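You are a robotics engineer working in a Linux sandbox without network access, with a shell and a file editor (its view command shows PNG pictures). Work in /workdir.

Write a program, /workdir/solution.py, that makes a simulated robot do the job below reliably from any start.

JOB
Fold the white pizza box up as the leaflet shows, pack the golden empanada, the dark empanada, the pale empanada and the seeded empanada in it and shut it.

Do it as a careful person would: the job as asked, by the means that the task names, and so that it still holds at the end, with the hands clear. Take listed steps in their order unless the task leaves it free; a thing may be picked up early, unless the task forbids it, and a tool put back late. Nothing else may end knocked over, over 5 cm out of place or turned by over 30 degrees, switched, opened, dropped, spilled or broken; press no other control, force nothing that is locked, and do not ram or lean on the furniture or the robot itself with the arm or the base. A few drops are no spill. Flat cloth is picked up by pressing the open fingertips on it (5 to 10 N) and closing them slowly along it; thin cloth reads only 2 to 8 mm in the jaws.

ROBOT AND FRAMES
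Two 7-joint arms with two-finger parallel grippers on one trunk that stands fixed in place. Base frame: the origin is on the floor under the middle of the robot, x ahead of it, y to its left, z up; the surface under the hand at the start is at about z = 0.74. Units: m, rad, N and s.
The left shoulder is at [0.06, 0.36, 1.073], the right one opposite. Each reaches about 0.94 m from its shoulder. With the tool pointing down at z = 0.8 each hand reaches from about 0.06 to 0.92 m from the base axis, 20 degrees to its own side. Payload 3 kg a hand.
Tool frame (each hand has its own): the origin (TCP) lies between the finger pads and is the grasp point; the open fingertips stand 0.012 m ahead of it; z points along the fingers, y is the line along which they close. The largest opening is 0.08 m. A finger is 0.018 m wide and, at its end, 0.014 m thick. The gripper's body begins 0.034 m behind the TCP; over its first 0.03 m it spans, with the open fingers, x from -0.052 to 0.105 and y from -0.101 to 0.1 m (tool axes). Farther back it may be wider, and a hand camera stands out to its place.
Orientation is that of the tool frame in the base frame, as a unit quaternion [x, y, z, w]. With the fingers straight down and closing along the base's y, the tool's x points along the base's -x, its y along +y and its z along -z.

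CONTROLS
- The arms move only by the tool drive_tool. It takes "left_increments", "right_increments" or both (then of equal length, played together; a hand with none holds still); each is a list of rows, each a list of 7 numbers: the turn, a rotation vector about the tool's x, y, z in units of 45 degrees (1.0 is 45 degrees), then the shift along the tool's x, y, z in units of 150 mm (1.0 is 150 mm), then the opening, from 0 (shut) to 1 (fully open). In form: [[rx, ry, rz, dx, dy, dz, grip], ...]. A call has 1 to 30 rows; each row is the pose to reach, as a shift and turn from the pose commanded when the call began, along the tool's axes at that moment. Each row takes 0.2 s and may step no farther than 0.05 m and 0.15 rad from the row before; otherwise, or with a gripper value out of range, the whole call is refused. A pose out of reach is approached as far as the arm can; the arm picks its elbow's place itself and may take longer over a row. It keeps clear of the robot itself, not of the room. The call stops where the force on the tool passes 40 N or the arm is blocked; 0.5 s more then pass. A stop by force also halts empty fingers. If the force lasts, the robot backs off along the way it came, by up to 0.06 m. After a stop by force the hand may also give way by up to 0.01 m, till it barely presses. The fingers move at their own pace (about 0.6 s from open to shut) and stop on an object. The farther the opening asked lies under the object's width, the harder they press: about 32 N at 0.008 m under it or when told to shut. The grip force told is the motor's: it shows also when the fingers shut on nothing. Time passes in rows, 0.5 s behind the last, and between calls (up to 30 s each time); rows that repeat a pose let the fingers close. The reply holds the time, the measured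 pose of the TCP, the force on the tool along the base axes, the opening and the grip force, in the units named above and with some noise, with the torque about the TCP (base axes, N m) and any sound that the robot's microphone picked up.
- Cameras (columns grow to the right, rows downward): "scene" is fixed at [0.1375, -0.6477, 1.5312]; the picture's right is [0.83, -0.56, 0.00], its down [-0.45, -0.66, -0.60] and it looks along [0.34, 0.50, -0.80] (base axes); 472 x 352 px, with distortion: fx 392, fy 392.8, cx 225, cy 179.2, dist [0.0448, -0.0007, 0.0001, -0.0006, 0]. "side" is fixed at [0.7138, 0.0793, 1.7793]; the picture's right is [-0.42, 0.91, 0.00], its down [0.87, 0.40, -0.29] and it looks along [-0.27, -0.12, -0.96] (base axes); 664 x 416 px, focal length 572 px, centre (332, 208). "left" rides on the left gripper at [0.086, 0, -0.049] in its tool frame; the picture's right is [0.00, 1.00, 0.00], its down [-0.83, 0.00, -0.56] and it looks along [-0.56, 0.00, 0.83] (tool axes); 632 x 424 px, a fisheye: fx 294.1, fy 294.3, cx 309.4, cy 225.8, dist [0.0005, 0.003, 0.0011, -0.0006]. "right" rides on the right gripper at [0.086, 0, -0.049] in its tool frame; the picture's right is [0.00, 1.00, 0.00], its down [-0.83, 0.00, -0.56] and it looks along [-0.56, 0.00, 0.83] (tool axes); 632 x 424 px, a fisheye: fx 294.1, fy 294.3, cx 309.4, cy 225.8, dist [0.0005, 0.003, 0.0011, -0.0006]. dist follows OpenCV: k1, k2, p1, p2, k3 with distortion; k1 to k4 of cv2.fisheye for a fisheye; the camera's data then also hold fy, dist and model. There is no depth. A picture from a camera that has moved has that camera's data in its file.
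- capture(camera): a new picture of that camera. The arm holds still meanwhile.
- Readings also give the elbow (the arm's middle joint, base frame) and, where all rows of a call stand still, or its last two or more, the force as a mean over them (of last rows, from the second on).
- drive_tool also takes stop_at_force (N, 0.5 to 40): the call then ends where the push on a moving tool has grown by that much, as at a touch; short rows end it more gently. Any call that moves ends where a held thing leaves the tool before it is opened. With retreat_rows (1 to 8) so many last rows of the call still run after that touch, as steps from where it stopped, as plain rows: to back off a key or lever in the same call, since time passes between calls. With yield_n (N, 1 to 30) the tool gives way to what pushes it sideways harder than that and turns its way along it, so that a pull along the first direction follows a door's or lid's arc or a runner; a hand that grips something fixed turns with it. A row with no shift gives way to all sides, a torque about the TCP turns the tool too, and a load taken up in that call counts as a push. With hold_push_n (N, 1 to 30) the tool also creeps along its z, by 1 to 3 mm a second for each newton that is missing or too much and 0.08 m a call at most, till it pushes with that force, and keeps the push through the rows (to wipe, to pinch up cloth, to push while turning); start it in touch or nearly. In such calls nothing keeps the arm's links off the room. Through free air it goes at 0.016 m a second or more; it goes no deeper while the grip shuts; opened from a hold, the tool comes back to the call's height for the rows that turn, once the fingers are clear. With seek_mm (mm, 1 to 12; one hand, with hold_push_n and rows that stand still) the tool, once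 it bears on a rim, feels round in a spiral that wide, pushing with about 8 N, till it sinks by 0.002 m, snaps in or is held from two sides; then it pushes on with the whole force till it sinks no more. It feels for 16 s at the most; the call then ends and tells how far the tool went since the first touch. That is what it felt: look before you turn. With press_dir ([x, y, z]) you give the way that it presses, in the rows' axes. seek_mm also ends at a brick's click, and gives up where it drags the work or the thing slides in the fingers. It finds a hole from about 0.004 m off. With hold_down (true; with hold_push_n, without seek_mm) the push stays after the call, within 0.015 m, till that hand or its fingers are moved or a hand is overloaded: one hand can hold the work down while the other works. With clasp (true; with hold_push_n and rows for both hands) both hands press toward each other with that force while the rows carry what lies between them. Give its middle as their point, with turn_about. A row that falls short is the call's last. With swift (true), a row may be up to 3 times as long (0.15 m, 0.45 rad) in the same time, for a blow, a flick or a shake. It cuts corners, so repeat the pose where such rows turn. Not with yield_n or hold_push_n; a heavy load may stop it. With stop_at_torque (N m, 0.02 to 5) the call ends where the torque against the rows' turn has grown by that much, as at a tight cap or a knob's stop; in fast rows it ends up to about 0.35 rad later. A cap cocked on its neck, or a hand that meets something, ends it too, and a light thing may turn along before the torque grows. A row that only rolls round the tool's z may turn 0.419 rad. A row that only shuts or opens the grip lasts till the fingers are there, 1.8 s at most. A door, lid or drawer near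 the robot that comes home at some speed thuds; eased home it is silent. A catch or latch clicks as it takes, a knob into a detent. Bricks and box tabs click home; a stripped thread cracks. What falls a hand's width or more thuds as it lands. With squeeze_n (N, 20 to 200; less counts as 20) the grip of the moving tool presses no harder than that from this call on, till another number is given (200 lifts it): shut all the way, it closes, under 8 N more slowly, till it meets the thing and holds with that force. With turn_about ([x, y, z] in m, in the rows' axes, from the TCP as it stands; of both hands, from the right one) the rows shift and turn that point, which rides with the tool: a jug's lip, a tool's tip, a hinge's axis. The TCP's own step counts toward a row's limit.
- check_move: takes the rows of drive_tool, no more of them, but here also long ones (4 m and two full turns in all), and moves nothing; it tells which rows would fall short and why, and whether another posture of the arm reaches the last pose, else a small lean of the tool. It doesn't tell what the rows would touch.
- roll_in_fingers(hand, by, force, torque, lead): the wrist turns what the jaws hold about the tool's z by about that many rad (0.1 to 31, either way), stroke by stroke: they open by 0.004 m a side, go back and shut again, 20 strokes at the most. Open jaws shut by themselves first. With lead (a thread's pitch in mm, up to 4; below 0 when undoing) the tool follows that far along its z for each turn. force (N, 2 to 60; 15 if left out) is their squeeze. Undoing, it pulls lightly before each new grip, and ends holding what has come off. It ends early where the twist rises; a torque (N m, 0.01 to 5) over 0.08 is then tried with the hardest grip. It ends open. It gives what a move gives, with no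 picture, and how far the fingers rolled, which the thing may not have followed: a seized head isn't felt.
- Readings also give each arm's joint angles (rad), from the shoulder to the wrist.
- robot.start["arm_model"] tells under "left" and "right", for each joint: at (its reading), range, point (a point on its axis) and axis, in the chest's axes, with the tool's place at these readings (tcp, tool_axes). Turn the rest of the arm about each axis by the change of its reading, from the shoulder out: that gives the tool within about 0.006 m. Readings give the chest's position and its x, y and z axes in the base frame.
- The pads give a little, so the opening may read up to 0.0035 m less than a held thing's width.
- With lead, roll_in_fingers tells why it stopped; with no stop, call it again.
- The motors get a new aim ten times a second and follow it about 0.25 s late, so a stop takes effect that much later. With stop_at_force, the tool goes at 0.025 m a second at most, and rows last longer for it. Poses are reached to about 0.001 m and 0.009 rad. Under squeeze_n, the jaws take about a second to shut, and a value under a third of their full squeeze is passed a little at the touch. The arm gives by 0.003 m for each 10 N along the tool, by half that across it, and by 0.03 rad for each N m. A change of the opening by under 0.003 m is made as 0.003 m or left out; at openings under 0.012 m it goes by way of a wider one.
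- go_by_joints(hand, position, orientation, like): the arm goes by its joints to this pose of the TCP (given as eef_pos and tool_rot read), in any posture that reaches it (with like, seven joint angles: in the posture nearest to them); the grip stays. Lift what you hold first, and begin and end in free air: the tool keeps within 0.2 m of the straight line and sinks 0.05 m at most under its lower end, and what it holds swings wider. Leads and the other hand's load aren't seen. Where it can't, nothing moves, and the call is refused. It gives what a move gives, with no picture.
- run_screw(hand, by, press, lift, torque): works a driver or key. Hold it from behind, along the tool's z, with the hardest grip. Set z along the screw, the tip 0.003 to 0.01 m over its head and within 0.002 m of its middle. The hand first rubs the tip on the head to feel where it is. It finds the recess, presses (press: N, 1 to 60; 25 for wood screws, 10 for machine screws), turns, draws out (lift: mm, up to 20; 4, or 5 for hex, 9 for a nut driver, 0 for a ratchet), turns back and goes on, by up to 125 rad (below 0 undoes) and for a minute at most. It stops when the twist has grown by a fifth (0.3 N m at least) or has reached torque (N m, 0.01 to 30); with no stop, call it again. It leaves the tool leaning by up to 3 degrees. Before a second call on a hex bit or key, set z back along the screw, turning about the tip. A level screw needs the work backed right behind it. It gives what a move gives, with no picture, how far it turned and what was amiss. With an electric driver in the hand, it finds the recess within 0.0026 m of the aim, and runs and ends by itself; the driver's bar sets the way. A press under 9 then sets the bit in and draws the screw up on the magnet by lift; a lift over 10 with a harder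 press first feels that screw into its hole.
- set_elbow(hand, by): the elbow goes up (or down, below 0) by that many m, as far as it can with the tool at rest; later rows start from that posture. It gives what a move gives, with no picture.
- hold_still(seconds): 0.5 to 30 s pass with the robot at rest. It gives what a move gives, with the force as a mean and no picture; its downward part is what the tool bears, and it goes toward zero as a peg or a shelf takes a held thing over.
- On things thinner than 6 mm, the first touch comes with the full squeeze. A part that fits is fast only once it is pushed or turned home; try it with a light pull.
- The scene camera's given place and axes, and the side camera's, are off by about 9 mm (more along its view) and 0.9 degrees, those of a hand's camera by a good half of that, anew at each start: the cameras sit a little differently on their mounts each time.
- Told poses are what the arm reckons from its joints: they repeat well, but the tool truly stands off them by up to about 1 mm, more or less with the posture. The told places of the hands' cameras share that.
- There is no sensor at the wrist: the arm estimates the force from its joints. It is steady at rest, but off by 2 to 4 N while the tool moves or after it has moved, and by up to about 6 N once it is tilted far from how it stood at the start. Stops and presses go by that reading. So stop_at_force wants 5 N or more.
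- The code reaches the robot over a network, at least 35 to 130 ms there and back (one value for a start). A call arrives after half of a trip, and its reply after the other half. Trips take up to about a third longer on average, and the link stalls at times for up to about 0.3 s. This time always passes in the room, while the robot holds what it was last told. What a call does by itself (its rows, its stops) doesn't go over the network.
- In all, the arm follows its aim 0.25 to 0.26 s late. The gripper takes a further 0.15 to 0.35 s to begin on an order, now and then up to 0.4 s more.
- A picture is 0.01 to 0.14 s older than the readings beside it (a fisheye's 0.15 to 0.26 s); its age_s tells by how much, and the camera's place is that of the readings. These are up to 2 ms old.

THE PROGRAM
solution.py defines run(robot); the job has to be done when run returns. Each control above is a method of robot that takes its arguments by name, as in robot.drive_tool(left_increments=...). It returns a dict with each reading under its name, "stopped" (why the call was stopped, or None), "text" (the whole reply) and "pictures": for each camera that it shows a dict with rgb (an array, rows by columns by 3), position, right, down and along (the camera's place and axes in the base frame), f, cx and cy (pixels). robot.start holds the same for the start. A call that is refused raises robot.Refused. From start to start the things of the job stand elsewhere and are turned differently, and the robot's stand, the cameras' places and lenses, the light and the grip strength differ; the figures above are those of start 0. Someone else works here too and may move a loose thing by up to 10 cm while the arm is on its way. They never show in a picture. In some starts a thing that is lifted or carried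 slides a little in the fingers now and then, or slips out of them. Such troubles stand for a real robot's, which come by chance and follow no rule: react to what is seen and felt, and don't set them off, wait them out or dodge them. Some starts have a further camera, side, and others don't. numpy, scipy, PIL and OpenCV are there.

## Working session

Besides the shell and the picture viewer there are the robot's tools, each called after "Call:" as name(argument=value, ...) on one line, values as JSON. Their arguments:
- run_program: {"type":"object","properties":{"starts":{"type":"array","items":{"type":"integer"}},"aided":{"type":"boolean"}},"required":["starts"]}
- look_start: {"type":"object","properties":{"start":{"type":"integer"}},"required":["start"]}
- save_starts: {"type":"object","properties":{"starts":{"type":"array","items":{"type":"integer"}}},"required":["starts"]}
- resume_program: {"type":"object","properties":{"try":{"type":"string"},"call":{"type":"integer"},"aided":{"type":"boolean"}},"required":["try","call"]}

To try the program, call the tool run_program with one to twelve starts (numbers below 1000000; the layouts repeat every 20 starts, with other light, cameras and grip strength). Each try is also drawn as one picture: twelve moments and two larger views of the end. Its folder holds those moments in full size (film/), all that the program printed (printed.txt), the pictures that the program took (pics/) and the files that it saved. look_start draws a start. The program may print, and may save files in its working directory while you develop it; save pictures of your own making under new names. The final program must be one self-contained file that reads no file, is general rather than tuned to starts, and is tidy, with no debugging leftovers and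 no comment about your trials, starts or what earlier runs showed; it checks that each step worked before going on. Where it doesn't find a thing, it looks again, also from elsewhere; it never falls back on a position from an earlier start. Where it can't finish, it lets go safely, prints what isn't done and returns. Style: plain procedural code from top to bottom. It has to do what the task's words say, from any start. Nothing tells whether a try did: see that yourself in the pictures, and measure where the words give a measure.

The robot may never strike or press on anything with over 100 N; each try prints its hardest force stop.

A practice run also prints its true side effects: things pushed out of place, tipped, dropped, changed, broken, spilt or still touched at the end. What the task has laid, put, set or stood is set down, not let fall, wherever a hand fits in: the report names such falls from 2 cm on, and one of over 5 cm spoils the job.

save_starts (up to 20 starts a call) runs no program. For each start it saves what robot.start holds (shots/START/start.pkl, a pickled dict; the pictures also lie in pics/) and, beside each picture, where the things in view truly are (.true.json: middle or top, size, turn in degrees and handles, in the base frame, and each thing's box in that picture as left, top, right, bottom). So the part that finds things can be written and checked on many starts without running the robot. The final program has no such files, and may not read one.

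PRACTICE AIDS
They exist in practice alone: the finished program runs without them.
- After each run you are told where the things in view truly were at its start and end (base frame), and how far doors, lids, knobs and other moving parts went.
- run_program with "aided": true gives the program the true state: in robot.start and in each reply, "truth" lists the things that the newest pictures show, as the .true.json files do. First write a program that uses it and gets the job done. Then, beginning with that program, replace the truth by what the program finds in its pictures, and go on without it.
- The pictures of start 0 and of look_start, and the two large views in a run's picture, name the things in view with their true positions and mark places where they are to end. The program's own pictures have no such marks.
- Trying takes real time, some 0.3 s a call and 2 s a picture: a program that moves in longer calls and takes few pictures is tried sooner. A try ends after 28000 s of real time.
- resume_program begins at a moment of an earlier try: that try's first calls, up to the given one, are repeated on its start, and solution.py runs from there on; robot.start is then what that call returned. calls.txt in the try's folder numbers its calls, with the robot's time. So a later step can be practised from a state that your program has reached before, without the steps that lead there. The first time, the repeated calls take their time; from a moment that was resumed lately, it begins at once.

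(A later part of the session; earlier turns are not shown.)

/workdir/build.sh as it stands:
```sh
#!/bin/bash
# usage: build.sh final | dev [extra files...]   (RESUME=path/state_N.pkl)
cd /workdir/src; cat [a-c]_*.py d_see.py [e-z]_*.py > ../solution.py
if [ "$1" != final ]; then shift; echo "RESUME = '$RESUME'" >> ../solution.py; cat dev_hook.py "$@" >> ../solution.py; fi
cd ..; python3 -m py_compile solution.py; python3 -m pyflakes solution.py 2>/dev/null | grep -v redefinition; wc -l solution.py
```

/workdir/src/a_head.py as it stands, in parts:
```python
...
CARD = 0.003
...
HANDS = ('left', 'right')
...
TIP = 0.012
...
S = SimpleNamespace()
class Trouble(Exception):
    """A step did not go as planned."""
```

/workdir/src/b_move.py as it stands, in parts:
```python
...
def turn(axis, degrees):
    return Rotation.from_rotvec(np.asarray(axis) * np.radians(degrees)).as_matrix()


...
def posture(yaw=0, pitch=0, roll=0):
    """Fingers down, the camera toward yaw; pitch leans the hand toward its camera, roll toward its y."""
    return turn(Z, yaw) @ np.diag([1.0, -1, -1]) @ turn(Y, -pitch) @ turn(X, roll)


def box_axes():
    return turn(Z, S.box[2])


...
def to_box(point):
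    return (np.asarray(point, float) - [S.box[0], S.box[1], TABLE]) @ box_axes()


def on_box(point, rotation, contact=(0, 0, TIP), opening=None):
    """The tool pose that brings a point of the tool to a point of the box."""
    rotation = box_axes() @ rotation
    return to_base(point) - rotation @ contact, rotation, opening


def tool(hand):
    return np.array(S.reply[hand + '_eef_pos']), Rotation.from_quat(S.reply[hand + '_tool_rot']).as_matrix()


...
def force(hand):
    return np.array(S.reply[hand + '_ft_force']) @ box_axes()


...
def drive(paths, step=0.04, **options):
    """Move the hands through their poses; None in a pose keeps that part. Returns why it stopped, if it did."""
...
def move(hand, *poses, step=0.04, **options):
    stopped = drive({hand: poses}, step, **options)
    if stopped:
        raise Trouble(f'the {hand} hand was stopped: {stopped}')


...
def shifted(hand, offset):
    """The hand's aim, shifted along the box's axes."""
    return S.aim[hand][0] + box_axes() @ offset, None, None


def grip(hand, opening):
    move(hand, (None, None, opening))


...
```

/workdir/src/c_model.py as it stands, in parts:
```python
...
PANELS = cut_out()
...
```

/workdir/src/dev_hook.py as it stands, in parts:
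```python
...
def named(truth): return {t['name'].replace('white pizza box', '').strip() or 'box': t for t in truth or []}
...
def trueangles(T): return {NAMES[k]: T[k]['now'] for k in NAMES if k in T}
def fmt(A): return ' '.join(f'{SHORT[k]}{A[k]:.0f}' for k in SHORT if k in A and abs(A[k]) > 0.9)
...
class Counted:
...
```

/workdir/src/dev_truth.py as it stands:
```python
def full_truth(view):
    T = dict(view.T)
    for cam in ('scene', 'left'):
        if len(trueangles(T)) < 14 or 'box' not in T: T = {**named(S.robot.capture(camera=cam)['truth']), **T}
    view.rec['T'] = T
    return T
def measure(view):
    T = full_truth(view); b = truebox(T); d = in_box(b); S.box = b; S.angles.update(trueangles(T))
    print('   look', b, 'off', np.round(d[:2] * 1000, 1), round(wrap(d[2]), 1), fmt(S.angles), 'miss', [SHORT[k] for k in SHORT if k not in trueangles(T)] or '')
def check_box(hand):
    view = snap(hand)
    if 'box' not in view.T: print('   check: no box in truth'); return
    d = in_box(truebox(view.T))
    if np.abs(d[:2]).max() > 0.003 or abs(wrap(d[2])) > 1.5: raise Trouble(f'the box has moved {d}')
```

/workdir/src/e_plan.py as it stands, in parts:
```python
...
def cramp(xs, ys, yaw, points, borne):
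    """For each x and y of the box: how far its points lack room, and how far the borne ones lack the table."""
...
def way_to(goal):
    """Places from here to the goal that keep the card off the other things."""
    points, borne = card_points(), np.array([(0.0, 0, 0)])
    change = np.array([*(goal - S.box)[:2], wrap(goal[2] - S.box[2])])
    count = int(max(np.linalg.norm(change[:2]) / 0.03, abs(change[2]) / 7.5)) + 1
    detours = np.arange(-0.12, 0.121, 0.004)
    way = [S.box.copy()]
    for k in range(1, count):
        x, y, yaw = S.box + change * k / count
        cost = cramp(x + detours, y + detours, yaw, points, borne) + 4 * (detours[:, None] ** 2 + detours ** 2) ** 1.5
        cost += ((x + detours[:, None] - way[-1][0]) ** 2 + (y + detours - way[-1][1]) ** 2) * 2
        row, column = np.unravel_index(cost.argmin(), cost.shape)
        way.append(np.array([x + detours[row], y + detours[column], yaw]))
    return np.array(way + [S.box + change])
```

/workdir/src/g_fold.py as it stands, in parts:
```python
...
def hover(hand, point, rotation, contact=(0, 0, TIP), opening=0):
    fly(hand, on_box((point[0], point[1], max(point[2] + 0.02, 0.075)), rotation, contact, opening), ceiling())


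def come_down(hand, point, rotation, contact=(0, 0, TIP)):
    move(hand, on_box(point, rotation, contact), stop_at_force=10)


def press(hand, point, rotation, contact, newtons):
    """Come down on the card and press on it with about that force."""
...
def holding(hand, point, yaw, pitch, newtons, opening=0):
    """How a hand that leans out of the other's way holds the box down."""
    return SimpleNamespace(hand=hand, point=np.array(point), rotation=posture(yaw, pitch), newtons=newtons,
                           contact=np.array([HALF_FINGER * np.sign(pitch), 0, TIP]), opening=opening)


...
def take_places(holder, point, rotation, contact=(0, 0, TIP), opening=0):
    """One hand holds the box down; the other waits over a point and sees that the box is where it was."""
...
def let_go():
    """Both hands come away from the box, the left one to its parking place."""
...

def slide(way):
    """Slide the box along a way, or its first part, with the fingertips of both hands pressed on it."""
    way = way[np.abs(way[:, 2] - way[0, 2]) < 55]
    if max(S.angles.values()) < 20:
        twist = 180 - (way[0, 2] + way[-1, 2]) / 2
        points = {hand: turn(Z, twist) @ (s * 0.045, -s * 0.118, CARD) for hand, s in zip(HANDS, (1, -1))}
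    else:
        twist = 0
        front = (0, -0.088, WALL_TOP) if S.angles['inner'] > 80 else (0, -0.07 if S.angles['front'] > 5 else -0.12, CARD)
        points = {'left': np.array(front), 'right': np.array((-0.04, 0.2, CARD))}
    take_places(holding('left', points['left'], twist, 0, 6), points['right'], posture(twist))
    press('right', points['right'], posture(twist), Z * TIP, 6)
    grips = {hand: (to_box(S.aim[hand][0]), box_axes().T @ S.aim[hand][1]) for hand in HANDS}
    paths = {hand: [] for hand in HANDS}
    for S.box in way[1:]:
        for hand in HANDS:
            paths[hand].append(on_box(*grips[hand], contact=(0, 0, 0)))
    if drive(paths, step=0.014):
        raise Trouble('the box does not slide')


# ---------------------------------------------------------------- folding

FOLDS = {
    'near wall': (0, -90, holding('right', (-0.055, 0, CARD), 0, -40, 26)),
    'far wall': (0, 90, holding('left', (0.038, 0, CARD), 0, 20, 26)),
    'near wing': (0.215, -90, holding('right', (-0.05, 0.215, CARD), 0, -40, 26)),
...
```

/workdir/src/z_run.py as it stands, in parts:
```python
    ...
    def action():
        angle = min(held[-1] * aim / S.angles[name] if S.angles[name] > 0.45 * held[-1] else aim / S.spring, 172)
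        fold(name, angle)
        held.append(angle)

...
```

Call:
resume_program(try="048_start18", call=33, aided=true)

```text
start 18: the program ran to its end; ended at 83 s after 15 calls; force stops 1, the hardest at 40 N; side effects: none; picture: runs/049_start18/film.png
truly, at the start (base frame, m): white pizza box middle [0.542, -0.082, 0.741], turned 177.0 degrees; golden empanada middle [0.73, 0.349, 0.767], turned -169.0 degrees; white pizza box inside top [0.542, -0.084, 0.743], turned 177.0 degrees; dark empanada middle [0.708, 0.426, 0.767], turned -162.0 degrees; pale empanada middle [0.613, 0.318, 0.767], turned -160.0 degrees; seeded empanada middle [0.594, 0.396, 0.767], turned -167.0 degrees; serving board middle [0.661, 0.375, 0.747], turned 105.0 degrees; white pizza box left side middle [0.669, -0.088, 0.741], turned to 0.0 degrees (shut 90.0, open 0.0); white pizza box back wall middle [0.537, -0.199, 0.741], turned to -0.0 degrees (shut 90.0, open 0.0); white pizza box left back ear middle [0.663, -0.205, 0.741], turned to 0.0 degrees (shut 90.0, open 0.0); white pizza box front wall middle [0.548, 0.035, 0.741], turned to -0.0 degrees (shut 90.0, open 0.0); white pizza box left front ear middle [0.675, 0.029, 0.741], turned to -0.0 degrees (shut 90.0, open 0.0); white pizza box wall top middle [0.549, 0.064, 0.741], turned to -0.0 degrees (shut 90.0, open 0.0); white pizza box right side middle [0.415, -0.076, 0.741], turned to 0.0 degrees (shut 90.0, open 0.0); white pizza box right back ear middle [0.41, -0.192, 0.741], turned to 0.0 degrees (shut 90.0, open 0.0); white pizza box inner wall middle [0.551, 0.092, 0.741], turned to -0.0 degrees (shut 90.0, open 0.0)
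truly, at the end (base frame, m): white pizza box middle [0.535, -0.149, 0.742], turned 159.0 degrees; golden empanada middle [0.73, 0.349, 0.767], turned -169.0 degrees; white pizza box inside top [0.535, -0.151, 0.743], turned 159.0 degrees; dark empanada middle [0.708, 0.426, 0.767], turned -162.0 degrees; pale empanada middle [0.613, 0.318, 0.767], turned -160.0 degrees; seeded empanada middle [0.594, 0.396, 0.767], turned -167.0 degrees; white pizza box right front ear middle [0.459, 0.006, 0.742], turned to 0.0 degrees (shut 90.0, open 0.0); white pizza box back wall middle [0.493, -0.259, 0.741], turned to -0.0 degrees (shut 90.0, open 0.0); white pizza box left back ear middle [0.612, -0.304, 0.742], turned to 0.0 degrees (shut 90.0, open 0.0); white pizza box front wall middle [0.578, -0.04, 0.742], turned to 0.0 degrees (shut 90.0, open 0.0); white pizza box wall top middle [0.588, -0.013, 0.742], turned to 0.1 degrees (shut 90.0, open 0.0); white pizza box inner wall middle [0.598, 0.013, 0.742], turned to 0.0 degrees (shut 90.0, open 0.0); white pizza box right side middle [0.417, -0.104, 0.742], turned to 0.0 degrees (shut 90.0, open 0.0); white pizza box left side middle [0.654, -0.195, 0.742], turned to 0.0 degrees (shut 90.0, open 0.0); white pizza box lid middle [0.453, -0.363, 0.741], turned to 0.0 degrees (shut 90.0, open 0.0); white pizza box left lid wing middle [0.561, -0.408, 0.742], turned to 0.0 degrees (shut 90.0, open 0.0)
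truly, parts that move: white pizza box left side turns from 90 (shut) to 0 (open) degrees: 0 at the start, 0 to 0 on the way, 0 at the end; white pizza box back wall turns from 90 (shut) to 0 (open) degrees: -0 at the start, -0 to -0 on the way, -0 at the end; white pizza box left back ear turns from 90 (shut) to 0 (open) degrees: 0 at the start, 0 to 0 on the way, 0 at the end; white pizza box front wall turns from 90 (shut) to 0 (open) degrees: -0 at the start, -0 to -0 on the way, 0 at the end; white pizza box left front ear turns from 90 (shut) to 0 (open) degrees: -0 at the start, -0 to -0 on the way, -0 at the end; white pizza box wall top turns from 90 (shut) to 0 (open) degrees: -0 at the start, -0 to 0.1 on the way, 0.1 at the end; white pizza box right side turns from 90 (shut) to 0 (open) degrees: 0 at the start, 0 to 0 on the way, 0 at the end; white pizza box right back ear turns from 90 (shut) to 0 (open) degrees: 0 at the start, 0 to 0 on the way, 0 at the end
{'left': array([ 0.075, -0.102,  0.003]), 'right': array([-0.075,  0.102,  0.003])} [[  0.542  -0.082 177.182]
 [  0.542  -0.081 172.146]
 [  0.541  -0.085 167.109]
 [  0.541  -0.097 162.073]
 [  0.536  -0.108 157.036]
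 [  0.52   -0.2   152.   ]]
  35  b[0 0]0 L[163.6 -434.3 288.5]f[0 -1 0]w80 R[-74.3 102.3 75. ]f[0 0 1]w0
  36  b[0 0]0 L[75.1 -101.5 74.8]f[0 -1 0]w0 R[-74.3 102.1 75.2]f[0 -1 0]w0
  37  b[0 0]0 L[75.4 -102.3 8.2]f[0 -1 1]w0 R[-74.2 102. 75.2]f[0 -1 0]w0
  38  b[0 0]0 L[74.6 -102.  3.2]f[0 -1 3]w0 R[-74.1 102.1 75.3]f[0 -1 0]w0
  39  b[0 0]0 L[74.6 -101.9 3.1]f[2 -2 8]w0 R[-74.1 102. 75.4]f[0 -1 0]w0
  40  b[0 0]0 L[74.5 -101.9 3.1]f[2 -2 8]w0 R[-74. 102. 75.3]f[0 -1 0]w0
  42  b[0 0]-0 L[74.5 -101.9 3.1]f[2 -2 9]w0 R[-74.4 102. 8.3]f[0 2 1]w0
  43  b[0 0]0 L[74.5 -101.9 3.1]f[1 -2 8]w0 R[-74. 101.9 3.1]f[0 1 6]w0
  44  b[-1  0]2 L[75.4 -100.6 3. ]f[3 0 8]w0 R[-75.2 101.1 3.3]f[-5 -2 3]w0
       [0.2639, 0.2331, 1.2939] [0.295, -0.2711, 1.2812] [0.515, 0.574, 0.127, 2.224, -0.199, 0.351, 0.935] [0.384, 0.625, -0.073, 2.112, 0.106, 0.403, 0.093]
  45  b[-2  0]3 L[75.3 -101.1 3.1]f[4 -2 9]w0 R[-75.1 101.6 3.2]f[-4 -2 4]w0
       [0.27, 0.2369, 1.291] [0.291, -0.2719, 1.2869] [0.482, 0.586, 0.145, 2.199, -0.22, 0.367, 0.848] [0.394, 0.604, -0.089, 2.157, 0.134, 0.382, 0.157]
  46  b[-1 -2]4 L[75.4 -102.  3. ]f[5 -1 9]w0 R[-74.4 100.8 3.2]f[-2 -2 6]w0
       [0.2752, 0.2371, 1.2851] [0.2869, -0.2769, 1.2931] [0.466, 0.609, 0.161, 2.152, -0.241, 0.398, 0.777] [0.386, 0.579, -0.096, 2.208, 0.166, 0.358, 0.195]
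  47  b[-2 -3]5 L[75.1 -101.6 3. ]f[3 -2 9]w0 R[-74.6 101.5 3. ]f[-3 -3 4]w0
       [0.2802, 0.236, 1.28] [0.2809, -0.2791, 1.3] [0.456, 0.63, 0.178, 2.112, -0.26, 0.421, 0.707] [0.391, 0.55, -0.115, 2.272, 0.188, 0.326, 0.244]
   !15 stopped in row 5 (left hand): the force on the tool passed its limit at 40 N (the readings are from after the stop) ['crease', 'work', 'bring_to', 'slide']
  48  b[ 10 -52]7 L[94.7 -143.9 3.2]f[0 0 0]w10 R[-63.3 52.9 3.2]f[-2 1 0]w0
       [0.2799, 0.2189, 1.2691] [0.278, -0.2982, 1.308] [0.51, 0.677, 0.192, 2.018, -0.262, 0.473, 0.719] [0.319, 0.513, -0.117, 2.351, 0.206, 0.284, 0.197]
Traceback (most recent call last):
  File "solution.py", line 1064, in work
    bring_to(stage)
    ~~~~~~~~^^^^^^^
  File "solution.py", line 631, in bring_to
    slide(way_to(goal))
    ~~~~~^^^^^^^^^^^^^^
  File "solution.py", line 1203, in slide
    raise SystemError
SystemError
```

```bash
cd /workdir; python3 - <<'E'
p='/workdir/src/e_plan.py'; s=open(p).read()
a=s.index("    way = [S.box.copy()]"); 
s=s[:a]+'''    way, last = [S.box.copy()], np.zeros(2)
    for k in range(1, count):
        x, y, yaw = S.box + change * k / count
        cost = cramp(x + detours, y + detours, yaw, points, borne) + 0.5 * (detours[:, None] ** 2 + detours ** 2)
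        cost += 1.5 * ((detours[:, None] - last[0]) ** 2 + (detours - last[1]) ** 2)
        last = detours[list(np.unravel_index(cost.argmin(), cost.shape))]
        way.append(np.array([x + last[0], y + last[1], yaw]))
    return np.array(way + [S.box + change])
'''
open(p,'w').write(s)
E
cat > src/dev_x.py <<'E'
def run(robot):
    S.robot = Counted(robot); S.reply = robot.start; S.offset = 47; S.clicks = 0
    S.box = np.array([0.536, -0.108, 157.036]); S.aim = {h: (*tool(h), 0) for h in HANDS}
    S.aim['left'] = (S.aim['left'][0] - Z * 0.003, S.aim['left'][1], 0); S.aim['right'] = (S.aim['right'][0] - Z * 0.0016, S.aim['right'][1], 0)
    grips = {hand: (to_box(S.aim[hand][0]), box_axes().T @ S.aim[hand][1]) for hand in HANDS}
    for S.box in np.linspace(S.box, (0.52, -0.2, 152), 11)[1:]:
        st = drive({hand: [on_box(*grips[hand], contact=(0, 0, 0))] for hand in HANDS}, step=0.014)
        if st: print(S.reply['text']); break
    robot.capture(camera='scene'); robot.capture(camera='right'); robot.capture(camera='left')
TRACE = ('run',)
E
./build.sh dev dev_truth.py dev_x.py
```

```text
1198 solution.py
```

Call:
resume_program(try="049_start18", call=47, aided=true)

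```text
start 18: the program ran to its end; ended at 87 s after 9 calls; force stops 1, the hardest at 40 N; side effects: empanada box front is still touched; empanada box back is still touched; picture: runs/050_start18/film.png
truly, at the start (base frame, m): white pizza box middle [0.542, -0.082, 0.741], turned 177.0 degrees; golden empanada middle [0.73, 0.349, 0.767], turned -169.0 degrees; white pizza box inside top [0.542, -0.084, 0.743], turned 177.0 degrees; dark empanada middle [0.708, 0.426, 0.767], turned -162.0 degrees; pale empanada middle [0.613, 0.318, 0.767], turned -160.0 degrees; seeded empanada middle [0.594, 0.396, 0.767], turned -167.0 degrees; serving board middle [0.661, 0.375, 0.747], turned 105.0 degrees; white pizza box left side middle [0.669, -0.088, 0.741], turned to 0.0 degrees (shut 90.0, open 0.0); white pizza box back wall middle [0.537, -0.199, 0.741], turned to -0.0 degrees (shut 90.0, open 0.0); white pizza box left back ear middle [0.663, -0.205, 0.741], turned to 0.0 degrees (shut 90.0, open 0.0); white pizza box front wall middle [0.548, 0.035, 0.741], turned to -0.0 degrees (shut 90.0, open 0.0); white pizza box left front ear middle [0.675, 0.029, 0.741], turned to -0.0 degrees (shut 90.0, open 0.0); white pizza box wall top middle [0.549, 0.064, 0.741], turned to -0.0 degrees (shut 90.0, open 0.0); white pizza box right side middle [0.415, -0.076, 0.741], turned to 0.0 degrees (shut 90.0, open 0.0); white pizza box right back ear middle [0.41, -0.192, 0.741], turned to 0.0 degrees (shut 90.0, open 0.0); white pizza box inner wall middle [0.551, 0.092, 0.741], turned to -0.0 degrees (shut 90.0, open 0.0)
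truly, at the end (base frame, m): white pizza box middle [0.534, -0.154, 0.742], turned 159.0 degrees; golden empanada middle [0.73, 0.349, 0.767], turned -169.0 degrees; white pizza box inside top [0.534, -0.156, 0.743], turned 159.0 degrees; dark empanada middle [0.708, 0.426, 0.767], turned -162.0 degrees; pale empanada middle [0.613, 0.318, 0.767], turned -160.0 degrees; seeded empanada middle [0.594, 0.396, 0.767], turned -167.0 degrees; white pizza box right front ear middle [0.459, 0.002, 0.742], turned to 0.0 degrees (shut 90.0, open 0.0); white pizza box back wall middle [0.491, -0.263, 0.741], turned to -0.0 degrees (shut 90.0, open 0.0); white pizza box left back ear middle [0.61, -0.309, 0.742], turned to 0.0 degrees (shut 90.0, open 0.0); white pizza box front wall middle [0.577, -0.045, 0.742], turned to -0.0 degrees (shut 90.0, open 0.0); white pizza box wall top middle [0.588, -0.018, 0.742], turned to 0.1 degrees (shut 90.0, open 0.0); white pizza box inner wall middle [0.598, 0.008, 0.742], turned to 0.0 degrees (shut 90.0, open 0.0); white pizza box right side middle [0.416, -0.108, 0.742], turned to 0.0 degrees (shut 90.0, open 0.0); white pizza box left lid wing middle [0.558, -0.413, 0.742], turned to 0.0 degrees (shut 90.0, open 0.0); white pizza box lid middle [0.45, -0.367, 0.741], turned to 0.0 degrees (shut 90.0, open 0.0); white pizza box left side middle [0.653, -0.201, 0.742], turned to 0.0 degrees (shut 90.0, open 0.0)
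truly, parts that move: white pizza box left side turns from 90 (shut) to 0 (open) degrees: 0 at the start, 0 to 0 on the way, 0 at the end; white pizza box back wall turns from 90 (shut) to 0 (open) degrees: -0 at the start, -0 to -0 on the way, -0 at the end; white pizza box left back ear turns from 90 (shut) to 0 (open) degrees: 0 at the start, 0 to 0 on the way, 0 at the end; white pizza box front wall turns from 90 (shut) to 0 (open) degrees: -0 at the start, -0 to -0 on the way, -0 at the end; white pizza box left front ear turns from 90 (shut) to 0 (open) degrees: -0 at the start, -0 to -0 on the way, -0 at the end; white pizza box wall top turns from 90 (shut) to 0 (open) degrees: -0 at the start, -0 to 0.1 on the way, 0.1 at the end; white pizza box right side turns from 90 (shut) to 0 (open) degrees: 0 at the start, 0 to 0 on the way, 0 at the end; white pizza box right back ear turns from 90 (shut) to 0 (open) degrees: 0 at the start, 0 to 0 on the way, 0 at the end
  48  b[-3 -5]5 L[74.6 -101.9 3. ]f[3 -5 8]w0 R[-74.6 101.6 3.2]f[-1 -3 5]w0
  49  b[-3 -6]5 L[74.3 -101.9 3.1]f[3 -4 13]w0 R[-74.7 100.9 3.3]f[0 -4 6]w0
  50  b[-3 -7]5 L[74.6 -101.9 3.2]f[3 -4 9]w0 R[-74.2 101.2 3.2]f[0 -3 6]w0
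  51  b[-3 -8]5 L[74.6 -102.1 3. ]f[0 -4 8]w0 R[-74.8 101. 3.3]f[-2 -3 3]w0
  52  b[-3 -9]4 L[74.7 -101.9 3.1]f[1 -4 7]w0 R[-74.5 101.3 3. ]f[-2 -5 6]w0
   !6 stopped in row 1 (left hand): the force on the tool passed its limit at 40 N (the readings are from after the stop) ['_run_module_as_main', '_run_code', '<module>', 'run']
  53  b[ -3 -12]5 L[77. -105.7 3.3]f[2 -1 3]w10 R[-73.6 97.8 3.1]f[-1 0 1]w0
time: 86.7
left_eef_pos: [0.5035, -0.0344, 0.7553]
left_tool_rot: [0.092, 0.996, 0.0, -0.001]
left_ft_force: [-1.6, 1.5, 3.4]
left_torque: [-0.14, -0.1, 0.12]
left_width: 0.0099
left_grasp_force: 4.5
left_joint angles: [0.518, 0.684, 0.192, 2.004, -0.265, 0.478, 0.721]
left_elbow: [0.28, 0.2159, 1.267]
right_eef_pos: [0.5497, -0.2834, 0.7551]
right_tool_rot: [0.09, 0.996, 0.001, 0.001]
right_ft_force: [1.3, -0.6, 0.6]
right_torque: [0.14, 0.09, 0.07]
right_width: 0.0
right_grasp_force: 15.7
right_joint angles: [0.304, 0.51, -0.115, 2.361, 0.209, 0.278, 0.182]
right_elbow: [0.2779, -0.3021, 1.309]
left joints allow a turn about the tool's z of: [4.887, -2.094]
right joints allow a turn about the tool's z of: [2.443, -4.712]
chest position: [-0.0002, -0.0001, 1.0731]
chest axes: [[1.0, 0.0, 0.0001], [0.0, 1.0, 0.0], [-0.0001, 0.0, 1.0]]
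stops so far: 1, the hardest at 40 N
stopped in row 1 (left hand): the force on the tool passed its limit at 40 N (the readings are from after the stop); the commanded pose is now the measured one
```

```bash
cd /workdir; cat > src/dev_x.py <<'E'
def run(robot):
    S.robot = Counted(robot); S.reply = robot.start; S.offset = 47; S.clicks = 0
    S.box = np.array([0.536, -0.108, 157.036]); S.aim = {h: (*tool(h), 0) for h in HANDS}
    S.aim['left'] = (S.aim['left'][0] - Z * 0.003, S.aim['left'][1], 0); S.aim['right'] = (S.aim['right'][0] - Z * 0.0016, S.aim['right'][1], 0)
    grips = {hand: (to_box(S.aim[hand][0]), box_axes().T @ S.aim[hand][1]) for hand in HANDS}
    a, b = S.box, np.array((0.52, -0.2, 152))
    for u in [.1,.2,.3,.4,.5] + list(np.arange(.52, .8, .02)):
        S.box = a + (b - a) * u
        st = drive({hand: [on_box(*grips[hand], contact=(0, 0, 0))] for hand in HANDS}, step=0.014)
        if st or np.abs(force('left')).max() > 25: break
    robot.capture(camera='scene'); robot.capture(camera='right'); robot.capture(camera='left')
TRACE = ('run',)
E
./build.sh dev dev_truth.py dev_x.py
```

```text
1200 solution.py
```

Call:
resume_program(try="049_start18", call=47, aided=true)

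```text
start 18: the program ran to its end; ended at 98 s after 23 calls; force stops 0; side effects: empanada box is still touched; empanada box front is still touched; empanada box back is still touched; picture: runs/051_start18/film.png
truly, at the start (base frame, m): white pizza box middle [0.542, -0.082, 0.741], turned 177.0 degrees; golden empanada middle [0.73, 0.349, 0.767], turned -169.0 degrees; white pizza box inside top [0.542, -0.084, 0.743], turned 177.0 degrees; dark empanada middle [0.708, 0.426, 0.767], turned -162.0 degrees; pale empanada middle [0.613, 0.318, 0.767], turned -160.0 degrees; seeded empanada middle [0.594, 0.396, 0.767], turned -167.0 degrees; serving board middle [0.661, 0.375, 0.747], turned 105.0 degrees; white pizza box left side middle [0.669, -0.088, 0.741], turned to 0.0 degrees (shut 90.0, open 0.0); white pizza box back wall middle [0.537, -0.199, 0.741], turned to -0.0 degrees (shut 90.0, open 0.0); white pizza box left back ear middle [0.663, -0.205, 0.741], turned to 0.0 degrees (shut 90.0, open 0.0); white pizza box front wall middle [0.548, 0.035, 0.741], turned to -0.0 degrees (shut 90.0, open 0.0); white pizza box left front ear middle [0.675, 0.029, 0.741], turned to -0.0 degrees (shut 90.0, open 0.0); white pizza box wall top middle [0.549, 0.064, 0.741], turned to -0.0 degrees (shut 90.0, open 0.0); white pizza box right side middle [0.415, -0.076, 0.741], turned to 0.0 degrees (shut 90.0, open 0.0); white pizza box right back ear middle [0.41, -0.192, 0.741], turned to 0.0 degrees (shut 90.0, open 0.0); white pizza box inner wall middle [0.551, 0.092, 0.741], turned to -0.0 degrees (shut 90.0, open 0.0)
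truly, at the end (base frame, m): white pizza box middle [0.531, -0.173, 0.741], turned 158.0 degrees; golden empanada middle [0.73, 0.349, 0.767], turned -169.0 degrees; white pizza box inside top [0.531, -0.174, 0.743], turned 158.0 degrees; dark empanada middle [0.708, 0.426, 0.767], turned -162.0 degrees; pale empanada middle [0.613, 0.318, 0.767], turned -160.0 degrees; seeded empanada middle [0.594, 0.396, 0.767], turned -167.0 degrees; white pizza box right front ear middle [0.458, -0.016, 0.742], turned to 0.0 degrees (shut 90.0, open 0.0); white pizza box back wall middle [0.487, -0.281, 0.741], turned to -0.0 degrees (shut 90.0, open 0.0); white pizza box left back ear middle [0.604, -0.329, 0.742], turned to 0.0 degrees (shut 90.0, open 0.0); white pizza box front wall middle [0.576, -0.064, 0.741], turned to -0.0 degrees (shut 90.0, open 0.0); white pizza box wall top middle [0.587, -0.038, 0.742], turned to 0.1 degrees (shut 90.0, open 0.0); white pizza box inner wall middle [0.598, -0.011, 0.742], turned to -0.0 degrees (shut 90.0, open 0.0); white pizza box right side middle [0.414, -0.125, 0.742], turned to 0.0 degrees (shut 90.0, open 0.0); white pizza box lid middle [0.444, -0.385, 0.741], turned to 0.0 degrees (shut 90.0, open 0.0); white pizza box left lid wing middle [0.551, -0.433, 0.742], turned to 0.0 degrees (shut 90.0, open 0.0); white pizza box left side middle [0.649, -0.221, 0.742], turned to 0.0 degrees (shut 90.0, open 0.0)
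truly, parts that move: white pizza box left side turns from 90 (shut) to 0 (open) degrees: 0 at the start, 0 to 0 on the way, 0 at the end; white pizza box back wall turns from 90 (shut) to 0 (open) degrees: -0 at the start, -0 to -0 on the way, -0 at the end; white pizza box left back ear turns from 90 (shut) to 0 (open) degrees: 0 at the start, 0 to 0 on the way, 0 at the end; white pizza box front wall turns from 90 (shut) to 0 (open) degrees: -0 at the start, -0 to -0 on the way, -0 at the end; white pizza box left front ear turns from 90 (shut) to 0 (open) degrees: -0 at the start, -0 to -0 on the way, -0 at the end; white pizza box wall top turns from 90 (shut) to 0 (open) degrees: -0 at the start, -0 to 0.1 on the way, 0.1 at the end; white pizza box right side turns from 90 (shut) to 0 (open) degrees: 0 at the start, 0 to 0 on the way, 0 at the end; white pizza box right back ear turns from 90 (shut) to 0 (open) degrees: 0 at the start, 0 to 0 on the way, 0 at the end
  48  b[-3 -5]5 L[74.6 -101.9 3. ]f[3 -5 8]w0 R[-74.6 101.6 3.2]f[-1 -3 5]w0
  49  b[-3 -6]5 L[74.1 -101.9 3. ]f[2 -5 6]w0 R[-74.3 101.4 3.3]f[1 -4 5]w0
  50  b[-3 -7]5 L[74.6 -101.4 3.2]f[3 -4 10]w0 R[-74.6 101.1 3.2]f[0 -4 7]w0
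  51  b[-3 -9]5 L[75.2 -101.4 3. ]f[0 -3 6]w0 R[-74.4 100.9 3.3]f[-1 -3 3]w0
  52  b[ -3 -10]4 L[74.1 -101.7 3.2]f[2 -6 10]w0 R[-74.3 101.3 3. ]f[-1 -4 6]w0
  53  b[ -3 -10]5 L[74.6 -102.  3.2]f[1 -4 9]w0 R[-74.3 100.9 3.1]f[1 -4 6]w0
  54  b[ -4 -10]5 L[74.3 -101.3 3.1]f[2 -4 10]w0 R[-74.7 101.6 3.1]f[1 -5 4]w0
  55  b[ -3 -10]5 L[74.8 -102.2 3. ]f[2 -4 9]w0 R[-74.5 101. 3.1]f[0 -5 3]w0
  56  b[ -4 -10]5 L[74.4 -101.8 3. ]f[1 -4 9]w0 R[-74.8 101.2 3.1]f[1 -5 4]w0
  57  b[ -3 -10]5 L[74.4 -102.  3.2]f[3 -5 10]w0 R[-74.6 101.4 3.3]f[-1 -3 5]w0
  58  b[ -3 -10]5 L[74.4 -102.2 3.1]f[2 -4 10]w0 R[-74.4 101.2 3.3]f[0 -4 6]w0
  59  b[ -4 -11]5 L[74.5 -102.1 3.1]f[2 -4 9]w0 R[-74.4 100.9 3.2]f[1 -5 5]w0
  60  b[ -3 -11]5 L[74.8 -102.5 3.1]f[2 -4 10]w0 R[-73.9 100.9 3.1]f[1 -4 7]w0
  61  b[ -3 -11]5 L[75.2 -102.  3.2]f[2 -5 9]w0 R[-74.1 101. 3.2]f[0 -2 6]w0
  62  b[ -3 -11]5 L[75. -102.3 3.2]f[2 -5 9]w0 R[-74.1 101.2 3.3]f[0 -5 6]w0
  63  b[ -3 -11]5 L[74.8 -101.7 3.1]f[2 -4 9]w0 R[-74.2 101.3 3.2]f[0 -3 5]w0
  64  b[ -3 -11]5 L[74.6 -101.3 3.1]f[2 -4 9]w0 R[-74.2 101.3 3.3]f[0 -3 8]w0
  65  b[ -3 -11]5 L[74.5 -101.7 3. ]f[4 -4 9]w0 R[-73.8 101.3 3. ]f[1 -3 5]w0
  66  b[ -4 -11]5 L[74.5 -101.8 3.2]f[3 -4 10]w0 R[-74.1 101.2 3.3]f[-1 -4 5]w0
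  67  b[ -3 -11]5 L[74.9 -102.  3. ]f[2 -4 9]w0 R[-73.9 100.9 3.2]f[0 -5 5]w0
```

```bash
cd /workdir
python3 - <<'E'
p='/workdir/src/g_fold.py'; s=open(p).read()
a=s.index("def slide(way)"); b=s.index("# ---------------------------------------------------------------- folding")
s=s[:a]+'''def slide(way):
    """Slide the box along a way, or its first part: by a wall if one stands, else with both hands pressed on it."""
    way = way[np.abs(way[:, 2] - way[0, 2]) < 55]
    if S.angles['near wall'] > 60:
        hands, lean = ['right'], turn(Y, 90 - S.angles['near wall'])
        handle = PANELS['near wall'].crease + lean @ Z * 0.032, lean @ posture(90)
        hover('right', *handle, opening=0.04)
        check_box('right')
        come_down('right', *handle)
        grip('right', 0)
        move('right', shifted('right', Z * 0.001))
    else:
        hands, twist = HANDS, 180 - (way[0, 2] + way[-1, 2]) / 2
        left, right = (turn(Z, twist) @ (s * 0.045, -s * 0.118, CARD) for s in (1, -1))
        take_places(holding('left', left, twist, 0, 6), right, posture(twist))
        press('right', right, posture(twist), Z * TIP, 6)
    grips = {hand: (to_box(S.aim[hand][0]), box_axes().T @ S.aim[hand][1]) for hand in hands}
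    paths = {hand: [] for hand in hands}
    for S.box in way[1:]:
        for hand in hands:
            paths[hand].append(on_box(*grips[hand], contact=(0, 0, 0)))
    if drive(paths, step=0.003 if hands == HANDS else 0.012):
        raise Trouble('the box does not slide')


'''+s[b:]
open(p,'w').write(s)
E
cat > src/dev_x.py <<'E'
def look():
    S.robot.capture(camera='right')
_ff = fold_front
def fold_front():
    try: _ff()
    finally:
        for c in ('left', 'right', 'scene'): S.robot.capture(camera=c)
        raise SystemError
_wait = wait
def wait(s):
    _wait(s)
    if s in (3, 6): S.robot.capture(camera='left')
TRACE = ('fold_front',); ONLY = 'nW fW F T I nF fF'.split()
E
RESUME=/workdir/runs/048_start18/state_258.pkl ./build.sh dev dev_truth.py dev_x.py
```

```text
1205 solution.py
```

Call:
resume_program(try="048_start18", call=258, aided=true)

```text
start 18: the program ran to its end; ended at 602 s after 42 calls; force stops 2, the hardest at 40 N; side effects: none; picture: runs/052_start18/film.png
truly, at the start (base frame, m): white pizza box middle [0.542, -0.082, 0.741], turned 177.0 degrees; golden empanada middle [0.73, 0.349, 0.767], turned -169.0 degrees; white pizza box inside top [0.542, -0.084, 0.743], turned 177.0 degrees; dark empanada middle [0.708, 0.426, 0.767], turned -162.0 degrees; pale empanada middle [0.613, 0.318, 0.767], turned -160.0 degrees; seeded empanada middle [0.594, 0.396, 0.767], turned -167.0 degrees; serving board middle [0.661, 0.375, 0.747], turned 105.0 degrees; white pizza box left side middle [0.669, -0.088, 0.741], turned to 0.0 degrees (shut 90.0, open 0.0); white pizza box back wall middle [0.537, -0.199, 0.741], turned to -0.0 degrees (shut 90.0, open 0.0); white pizza box left back ear middle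 [0.663, -0.205, 0.741], turned to 0.0 degrees (shut 90.0, open 0.0); white pizza box front wall middle [0.548, 0.035, 0.741], turned to -0.0 degrees (shut 90.0, open 0.0); white pizza box left front ear middle [0.675, 0.029, 0.741], turned to -0.0 degrees (shut 90.0, open 0.0); white pizza box wall top middle [0.549, 0.064, 0.741], turned to -0.0 degrees (shut 90.0, open 0.0); white pizza box right side middle [0.415, -0.076, 0.741], turned to 0.0 degrees (shut 90.0, open 0.0); white pizza box right back ear middle [0.41, -0.192, 0.741], turned to 0.0 degrees (shut 90.0, open 0.0); white pizza box inner wall middle [0.551, 0.092, 0.741], turned to -0.0 degrees (shut 90.0, open 0.0)
truly, at the end (base frame, m): white pizza box middle [0.515, -0.199, 0.742], turned 152.0 degrees; golden empanada middle [0.73, 0.349, 0.767], turned -169.0 degrees; white pizza box inside top [0.514, -0.2, 0.743], turned 152.0 degrees; dark empanada middle [0.708, 0.426, 0.767], turned -162.0 degrees; pale empanada middle [0.613, 0.318, 0.767], turned -160.0 degrees; seeded empanada middle [0.594, 0.396, 0.767], turned -167.0 degrees; white pizza box left side middle [0.609, -0.248, 0.767], turned to 80.0 degrees (shut 90.0, open 0.0); white pizza box left back ear middle [0.542, -0.314, 0.772], turned to 87.4 degrees (shut 90.0, open 0.0); white pizza box left front ear middle [0.626, -0.154, 0.772], turned to 82.4 degrees (shut 90.0, open 0.0); white pizza box front wall middle [0.57, -0.095, 0.742], turned to 0.0 degrees (shut 90.0, open 0.0); white pizza box back wall middle [0.46, -0.303, 0.741], turned to -0.0 degrees (shut 90.0, open 0.0); white pizza box right front ear middle [0.489, -0.082, 0.772], turned to 83.1 degrees (shut 90.0, open 0.0); white pizza box right back ear middle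 [0.404, -0.242, 0.772], turned to 87.0 degrees (shut 90.0, open 0.0); white pizza box right side middle [0.421, -0.149, 0.767], turned to 79.3 degrees (shut 90.0, open 0.0); white pizza box wall top middle [0.583, -0.07, 0.742], turned to 0.2 degrees (shut 90.0, open 0.0); white pizza box inner wall middle [0.596, -0.045, 0.742], turned to -0.0 degrees (shut 90.0, open 0.0)
truly, parts that move: white pizza box left side turns from 90 (shut) to 0 (open) degrees: 0 at the start, 0 to 146.8 on the way, 80 at the end; white pizza box back wall turns from 90 (shut) to 0 (open) degrees: -0 at the start, -0.4 to 0.1 on the way, -0 at the end; white pizza box left back ear turns from 90 (shut) to 0 (open) degrees: 0 at the start, -27.9 to 148.6 on the way, 87.4 at the end; white pizza box front wall turns from 90 (shut) to 0 (open) degrees: -0 at the start, -0 to -0 on the way, 0 at the end; white pizza box left front ear turns from 90 (shut) to 0 (open) degrees: -0 at the start, -27.9 to 144.1 on the way, 82.4 at the end; white pizza box wall top turns from 90 (shut) to 0 (open) degrees: -0 at the start, -0 to 0.3 on the way, 0.2 at the end; white pizza box right side turns from 90 (shut) to 0 (open) degrees: 0 at the start, 0 to 149.4 on the way, 79.3 at the end; white pizza box right back ear turns from 90 (shut) to 0 (open) degrees: 0 at the start, -38.9 to 148.4 on the way, 87 at the end
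[259] slide [  0.52  -0.2  152.  ]
[270] fold_up near wall 155.752
   !15 stopped in row 2 (right hand): the force on the tool changed by as much as was asked; the commanded pose now lies on the row's line, as far along as t ['take_places', 'press', 'come_down']
the right hand was stopped: stopped in row 2 (right hand): the force on the tool changed by as much as was asked; the commanded pose now lies on the row's line, as far along as the tool got
[277] fold_up near wall 155.752
   !22 stopped in row 2 (right hand): the force on the tool changed by as much as was asked; the commanded pose now lies on the row's line, as far along as t ['take_places', 'press', 'come_down']
the right hand was stopped: stopped in row 2 (right hand): the force on the tool changed by as much as was asked; the commanded pose now lies on the row's line, as far along as the tool got
[286] fold_up near wall 155.752
   !31 stopped in row 2 (right hand): the force on the tool changed by as much as was asked; the commanded pose now lies on the row's line, as far along as t ['take_places', 'press', 'come_down']
the right hand was stopped: stopped in row 2 (right hand): the force on the tool changed by as much as was asked; the commanded pose now lies on the row's line, as far along as the tool got
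[293] fold_up near wall 155.752
   !38 stopped in row 2 (right hand): the force on the tool changed by as much as was asked; the commanded pose now lies on the row's line, as far along as t ['take_places', 'press', 'come_down']
the right hand was stopped: stopped in row 2 (right hand): the force on the tool changed by as much as was asked; the commanded pose now lies on the row's line, as far along as the tool got
Traceback (most recent call last):
  File "solution.py", line 1097, in run
    crease(side + ' wall', side + ' wall', fold_up, 82, 88)
    ~~~~~~^^^^^^^^^^^^^^^^^^^^^^^^^^^^^^^^^^^^^^^^^^^^^^^^^
  File "solution.py", line 1087, in crease
    work(stage, action, lambda: S.angles[name] >= least)
    ~~~~^^^^^^^^^^^^^^^^^^^^^^^^^^^^^^^^^^^^^^^^^^^^^^^^
  File "solution.py", line 1076, in work
    raise Trouble(f'the step "{stage}" does not work')
<run_path>.Trouble: the step "near wall" does not work
```

```bash
cd /workdir; cat >> src/dev_hook.py <<'E'
_work = work; SKIP = 0; STEP = [0]
def work(*a):
    STEP[0] += 1
    if STEP[0] > SKIP: _work(*a)
    if STEP[0] == LAST: raise SystemError('last step')
LAST = 0
E
cat >> src/dev_x.py <<'E'
SKIP = 6
E
RESUME=/workdir/runs/048_start18/state_258.pkl ./build.sh dev dev_truth.py dev_x.py
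```

```text
1212 solution.py
```

Call:
resume_program(try="048_start18", call=258, aided=true)

```text
start 18: the program ran to its end; ended at 577 s after 38 calls; force stops 1, the hardest at 43 N; side effects: empanada box is still touched; empanada box inner is still touched; picture: runs/053_start18/film.png
truly, at the start (base frame, m): white pizza box middle [0.542, -0.082, 0.741], turned 177.0 degrees; golden empanada middle [0.73, 0.349, 0.767], turned -169.0 degrees; white pizza box inside top [0.542, -0.084, 0.743], turned 177.0 degrees; dark empanada middle [0.708, 0.426, 0.767], turned -162.0 degrees; pale empanada middle [0.613, 0.318, 0.767], turned -160.0 degrees; seeded empanada middle [0.594, 0.396, 0.767], turned -167.0 degrees; serving board middle [0.661, 0.375, 0.747], turned 105.0 degrees; white pizza box left side middle [0.669, -0.088, 0.741], turned to 0.0 degrees (shut 90.0, open 0.0); white pizza box back wall middle [0.537, -0.199, 0.741], turned to -0.0 degrees (shut 90.0, open 0.0); white pizza box left back ear middle [0.663, -0.205, 0.741], turned to 0.0 degrees (shut 90.0, open 0.0); white pizza box front wall middle [0.548, 0.035, 0.741], turned to -0.0 degrees (shut 90.0, open 0.0); white pizza box left front ear middle [0.675, 0.029, 0.741], turned to -0.0 degrees (shut 90.0, open 0.0); white pizza box wall top middle [0.549, 0.064, 0.741], turned to -0.0 degrees (shut 90.0, open 0.0); white pizza box right side middle [0.415, -0.076, 0.741], turned to 0.0 degrees (shut 90.0, open 0.0); white pizza box right back ear middle [0.41, -0.192, 0.741], turned to 0.0 degrees (shut 90.0, open 0.0); white pizza box inner wall middle [0.551, 0.092, 0.741], turned to -0.0 degrees (shut 90.0, open 0.0)
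truly, at the end (base frame, m): white pizza box middle [0.526, -0.227, 0.741], turned 178.0 degrees; golden empanada middle [0.73, 0.349, 0.767], turned -169.0 degrees; white pizza box inside top [0.526, -0.228, 0.743], turned 178.0 degrees; dark empanada middle [0.708, 0.426, 0.767], turned -162.0 degrees; pale empanada middle [0.613, 0.318, 0.767], turned -160.0 degrees; seeded empanada middle [0.594, 0.396, 0.767], turned -167.0 degrees; white pizza box wall top middle [0.529, -0.133, 0.795], turned to 38.0 degrees (shut 90.0, open 0.0); white pizza box inner wall middle [0.528, -0.16, 0.794], turned to 66.3 degrees (shut 90.0, open 0.0); white pizza box back wall middle [0.522, -0.344, 0.741], turned to 0.0 degrees (shut 90.0, open 0.0); white pizza box front wall middle [0.529, -0.133, 0.767], turned to 85.3 degrees (shut 90.0, open 0.0); white pizza box left back ear middle [0.598, -0.319, 0.77], turned to 86.4 degrees (shut 90.0, open 0.0); white pizza box right back ear middle [0.447, -0.314, 0.77], turned to 86.9 degrees (shut 90.0, open 0.0); white pizza box left front ear middle [0.603, -0.141, 0.77], turned to 88.9 degrees (shut 90.0, open 0.0); white pizza box right front ear middle [0.454, -0.136, 0.77], turned to 88.9 degrees (shut 90.0, open 0.0); white pizza box left side middle [0.63, -0.23, 0.767], turned to 84.2 degrees (shut 90.0, open 0.0); white pizza box right side middle [0.422, -0.223, 0.767], turned to 84.2 degrees (shut 90.0, open 0.0)
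truly, parts that move: white pizza box left side turns from 90 (shut) to 0 (open) degrees: 0 at the start, 0 to 84.2 on the way, 84.2 at the end; white pizza box back wall turns from 90 (shut) to 0 (open) degrees: -0 at the start, -0 to -0 on the way, 0 at the end; white pizza box left back ear turns from 90 (shut) to 0 (open) degrees: 0 at the start, 0 to 86.5 on the way, 86.4 at the end; white pizza box front wall turns from 90 (shut) to 0 (open) degrees: -0 at the start, -0 to 93 on the way, 85.3 at the end; white pizza box left front ear turns from 90 (shut) to 0 (open) degrees: -0 at the start, -0 to 106.9 on the way, 88.9 at the end; white pizza box wall top turns from 90 (shut) to 0 (open) degrees: -0 at the start, -0 to 47.7 on the way, 38 at the end; white pizza box right side turns from 90 (shut) to 0 (open) degrees: 0 at the start, 0 to 84.2 on the way, 84.2 at the end; white pizza box right back ear turns from 90 (shut) to 0 (open) degrees: 0 at the start, 0 to 87 on the way, 86.9 at the end
0.2 -175.7 125.3]f[1 -1 0]w0 R[-2.1 78.1 9.8]f[2 -2 25]w32
  280 nW80 fW80 F28 b[0 1]0 L[ 0.2 -241.3 103.8]f[0 -1 0]w45 R[-1.8 78. 9.8]f[1 -1 26]w32
  281 nW80 fW80 F28 nF83 b[0 1]0 L[ 0.6 -236.8 28.9]f[1 -1 1]w45 R[-1.8 77.9 9.8]f[1 -1 26]w32
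  282 nW80 fW80 F85 T6 I5 nF88 fF88 b[0 2]-0 L[ 0.5 -127.3 91.6]f[-1 -3 1]w44 R[-1.9 77.9 9.8]f[1 -1 26]w32
  283 nW80 fW80 F85 T6 I5 nF88 fF88 b[0 2]-0 L[ 0.5 -127.5 91.7]f[-1 -3 0]w44 R[-1.9 77.9 9.8]f[1 -1 26]w32
  285 nW80 fW80 F88 T5 I5 nF89 fF89 b[0 2]-0 L[-0.1 -121.6 83.4]f[1 -3 2]w44 R[-1.8 77.8 9.8]f[2 -1 26]w32
  286 nW80 fW80 F92 T9 I8 nF98 fF98 b[0 2]-0 L[ 0.5 -108.8 74.8]f[0 -3 2]w44 R[-1.6 77.8 9.7]f[2 -1 26]w32
  287 nW80 fW80 F93 T16 I13 nF106 fF107 b[0 2]-0 L[0.4 -98.4 66.9]f[-1 -3 8]w45 R[-1.6 77.7 9.7]f[2 -1 26]w32
  288 nW80 fW80 F93 T24 I13 nF106 fF106 b[0 2]-0 L[0.1 -94.7 62.1]f[0 -3 8]w46 R[-1.6 77.6 9.7]f[2 -1 25]w32
  289 nW80 fW80 F92 T36 I13 nF103 fF104 b[0 2]-0 L[-0.1 -94.7 56.9]f[1 -2 8]w46 R[-1.7 77.4 9.7]f[2 -1 26]w32
  290 nW80 fW80 F92 T42 I22 nF99 fF99 b[0 2]-0 L[-0.5 -94.7 56.1]f[1 -2 12]w46 R[-1.6 77.7 9.7]f[2 -2 25]w32
  291 nW81 fW81 F92 T43 I39 nF98 fF98 b[0 2]-0 L[-0.3 -90. 56.4]f[3 -4 17]w37 R[-1.4 77.7 9.7]f[2 -1 25]w32
  292 nW83 fW83 F91 T48 I48 nF97 fF98 b[0 2]-0 L[-0.5 -85.9 56.3]f[5 -7 27]w29 R[-1.2 77.4 9.7]f[2 -1 25]w32
   !35 stopped in row 2 (left hand): the force on the tool passed its limit at 43 N (the readings are from after the stop) ['fold_front', 'g', 'fold_front']
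  293 nW84 fW84 F86 T38 I67 nF89 fF89 b[-1  2]-0 L[-1.5 -83.8 55.1]f[-1 0 4]w30 R[-2.4 78. 10.2]f[3 -1 6]w32
Traceback (most recent call last):
  File "solution.py", line 1161, in g
    return f(*a, **k)
  File "solution.py", line 849, in fold_front
    move('left', over_front(*pose), step=0.008)
    ~~~~^^^^^^^^^^^^^^^^^^^^^^^^^^^^^^^^^^^^^^^
  File "solution.py", line 138, in move
    raise Trouble(f'the {hand} hand was stopped: {stopped}')
<run_path>.Trouble: the left hand was stopped: stopped in row 2 (left hand): the force on the tool passed its limit at 43 N (the readings are from after the stop); the commanded pose is now the measured one

During handling of the above exception, another exception occurred:

Traceback (most recent call last):
  File "solution.py", line 1182, in work
    if STEP[0] > SKIP: _work(*a)
                       ~~~~~^^^^
  File "solution.py", line 1070, in work
    action()
    ~~~~~~^^
  File "solution.py", line 1206, in fold_front
    raise SystemError
SystemError
```

```bash
cd /workdir; cat > src/dev_x.py <<'E'
def look():
    S.robot.capture(camera='right')
def follow(hand, poses):
    for i in range(0, len(poses), 3): drive({hand: poses[i:i + 3]})
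TRACE = ('fold_ear',); ONLY = 'nW nF nB'.split()
SKIP = 2; LAST = 3
_w2 = _work
def _work(stage, action, done):
    action(); let_go(); print(fmt(trueangles(named(S.reply['truth']))))
E
RESUME=/workdir/runs/048_start18/state_173.pkl ./build.sh dev dev_truth.py dev_x.py
```

```text
1207 solution.py
```

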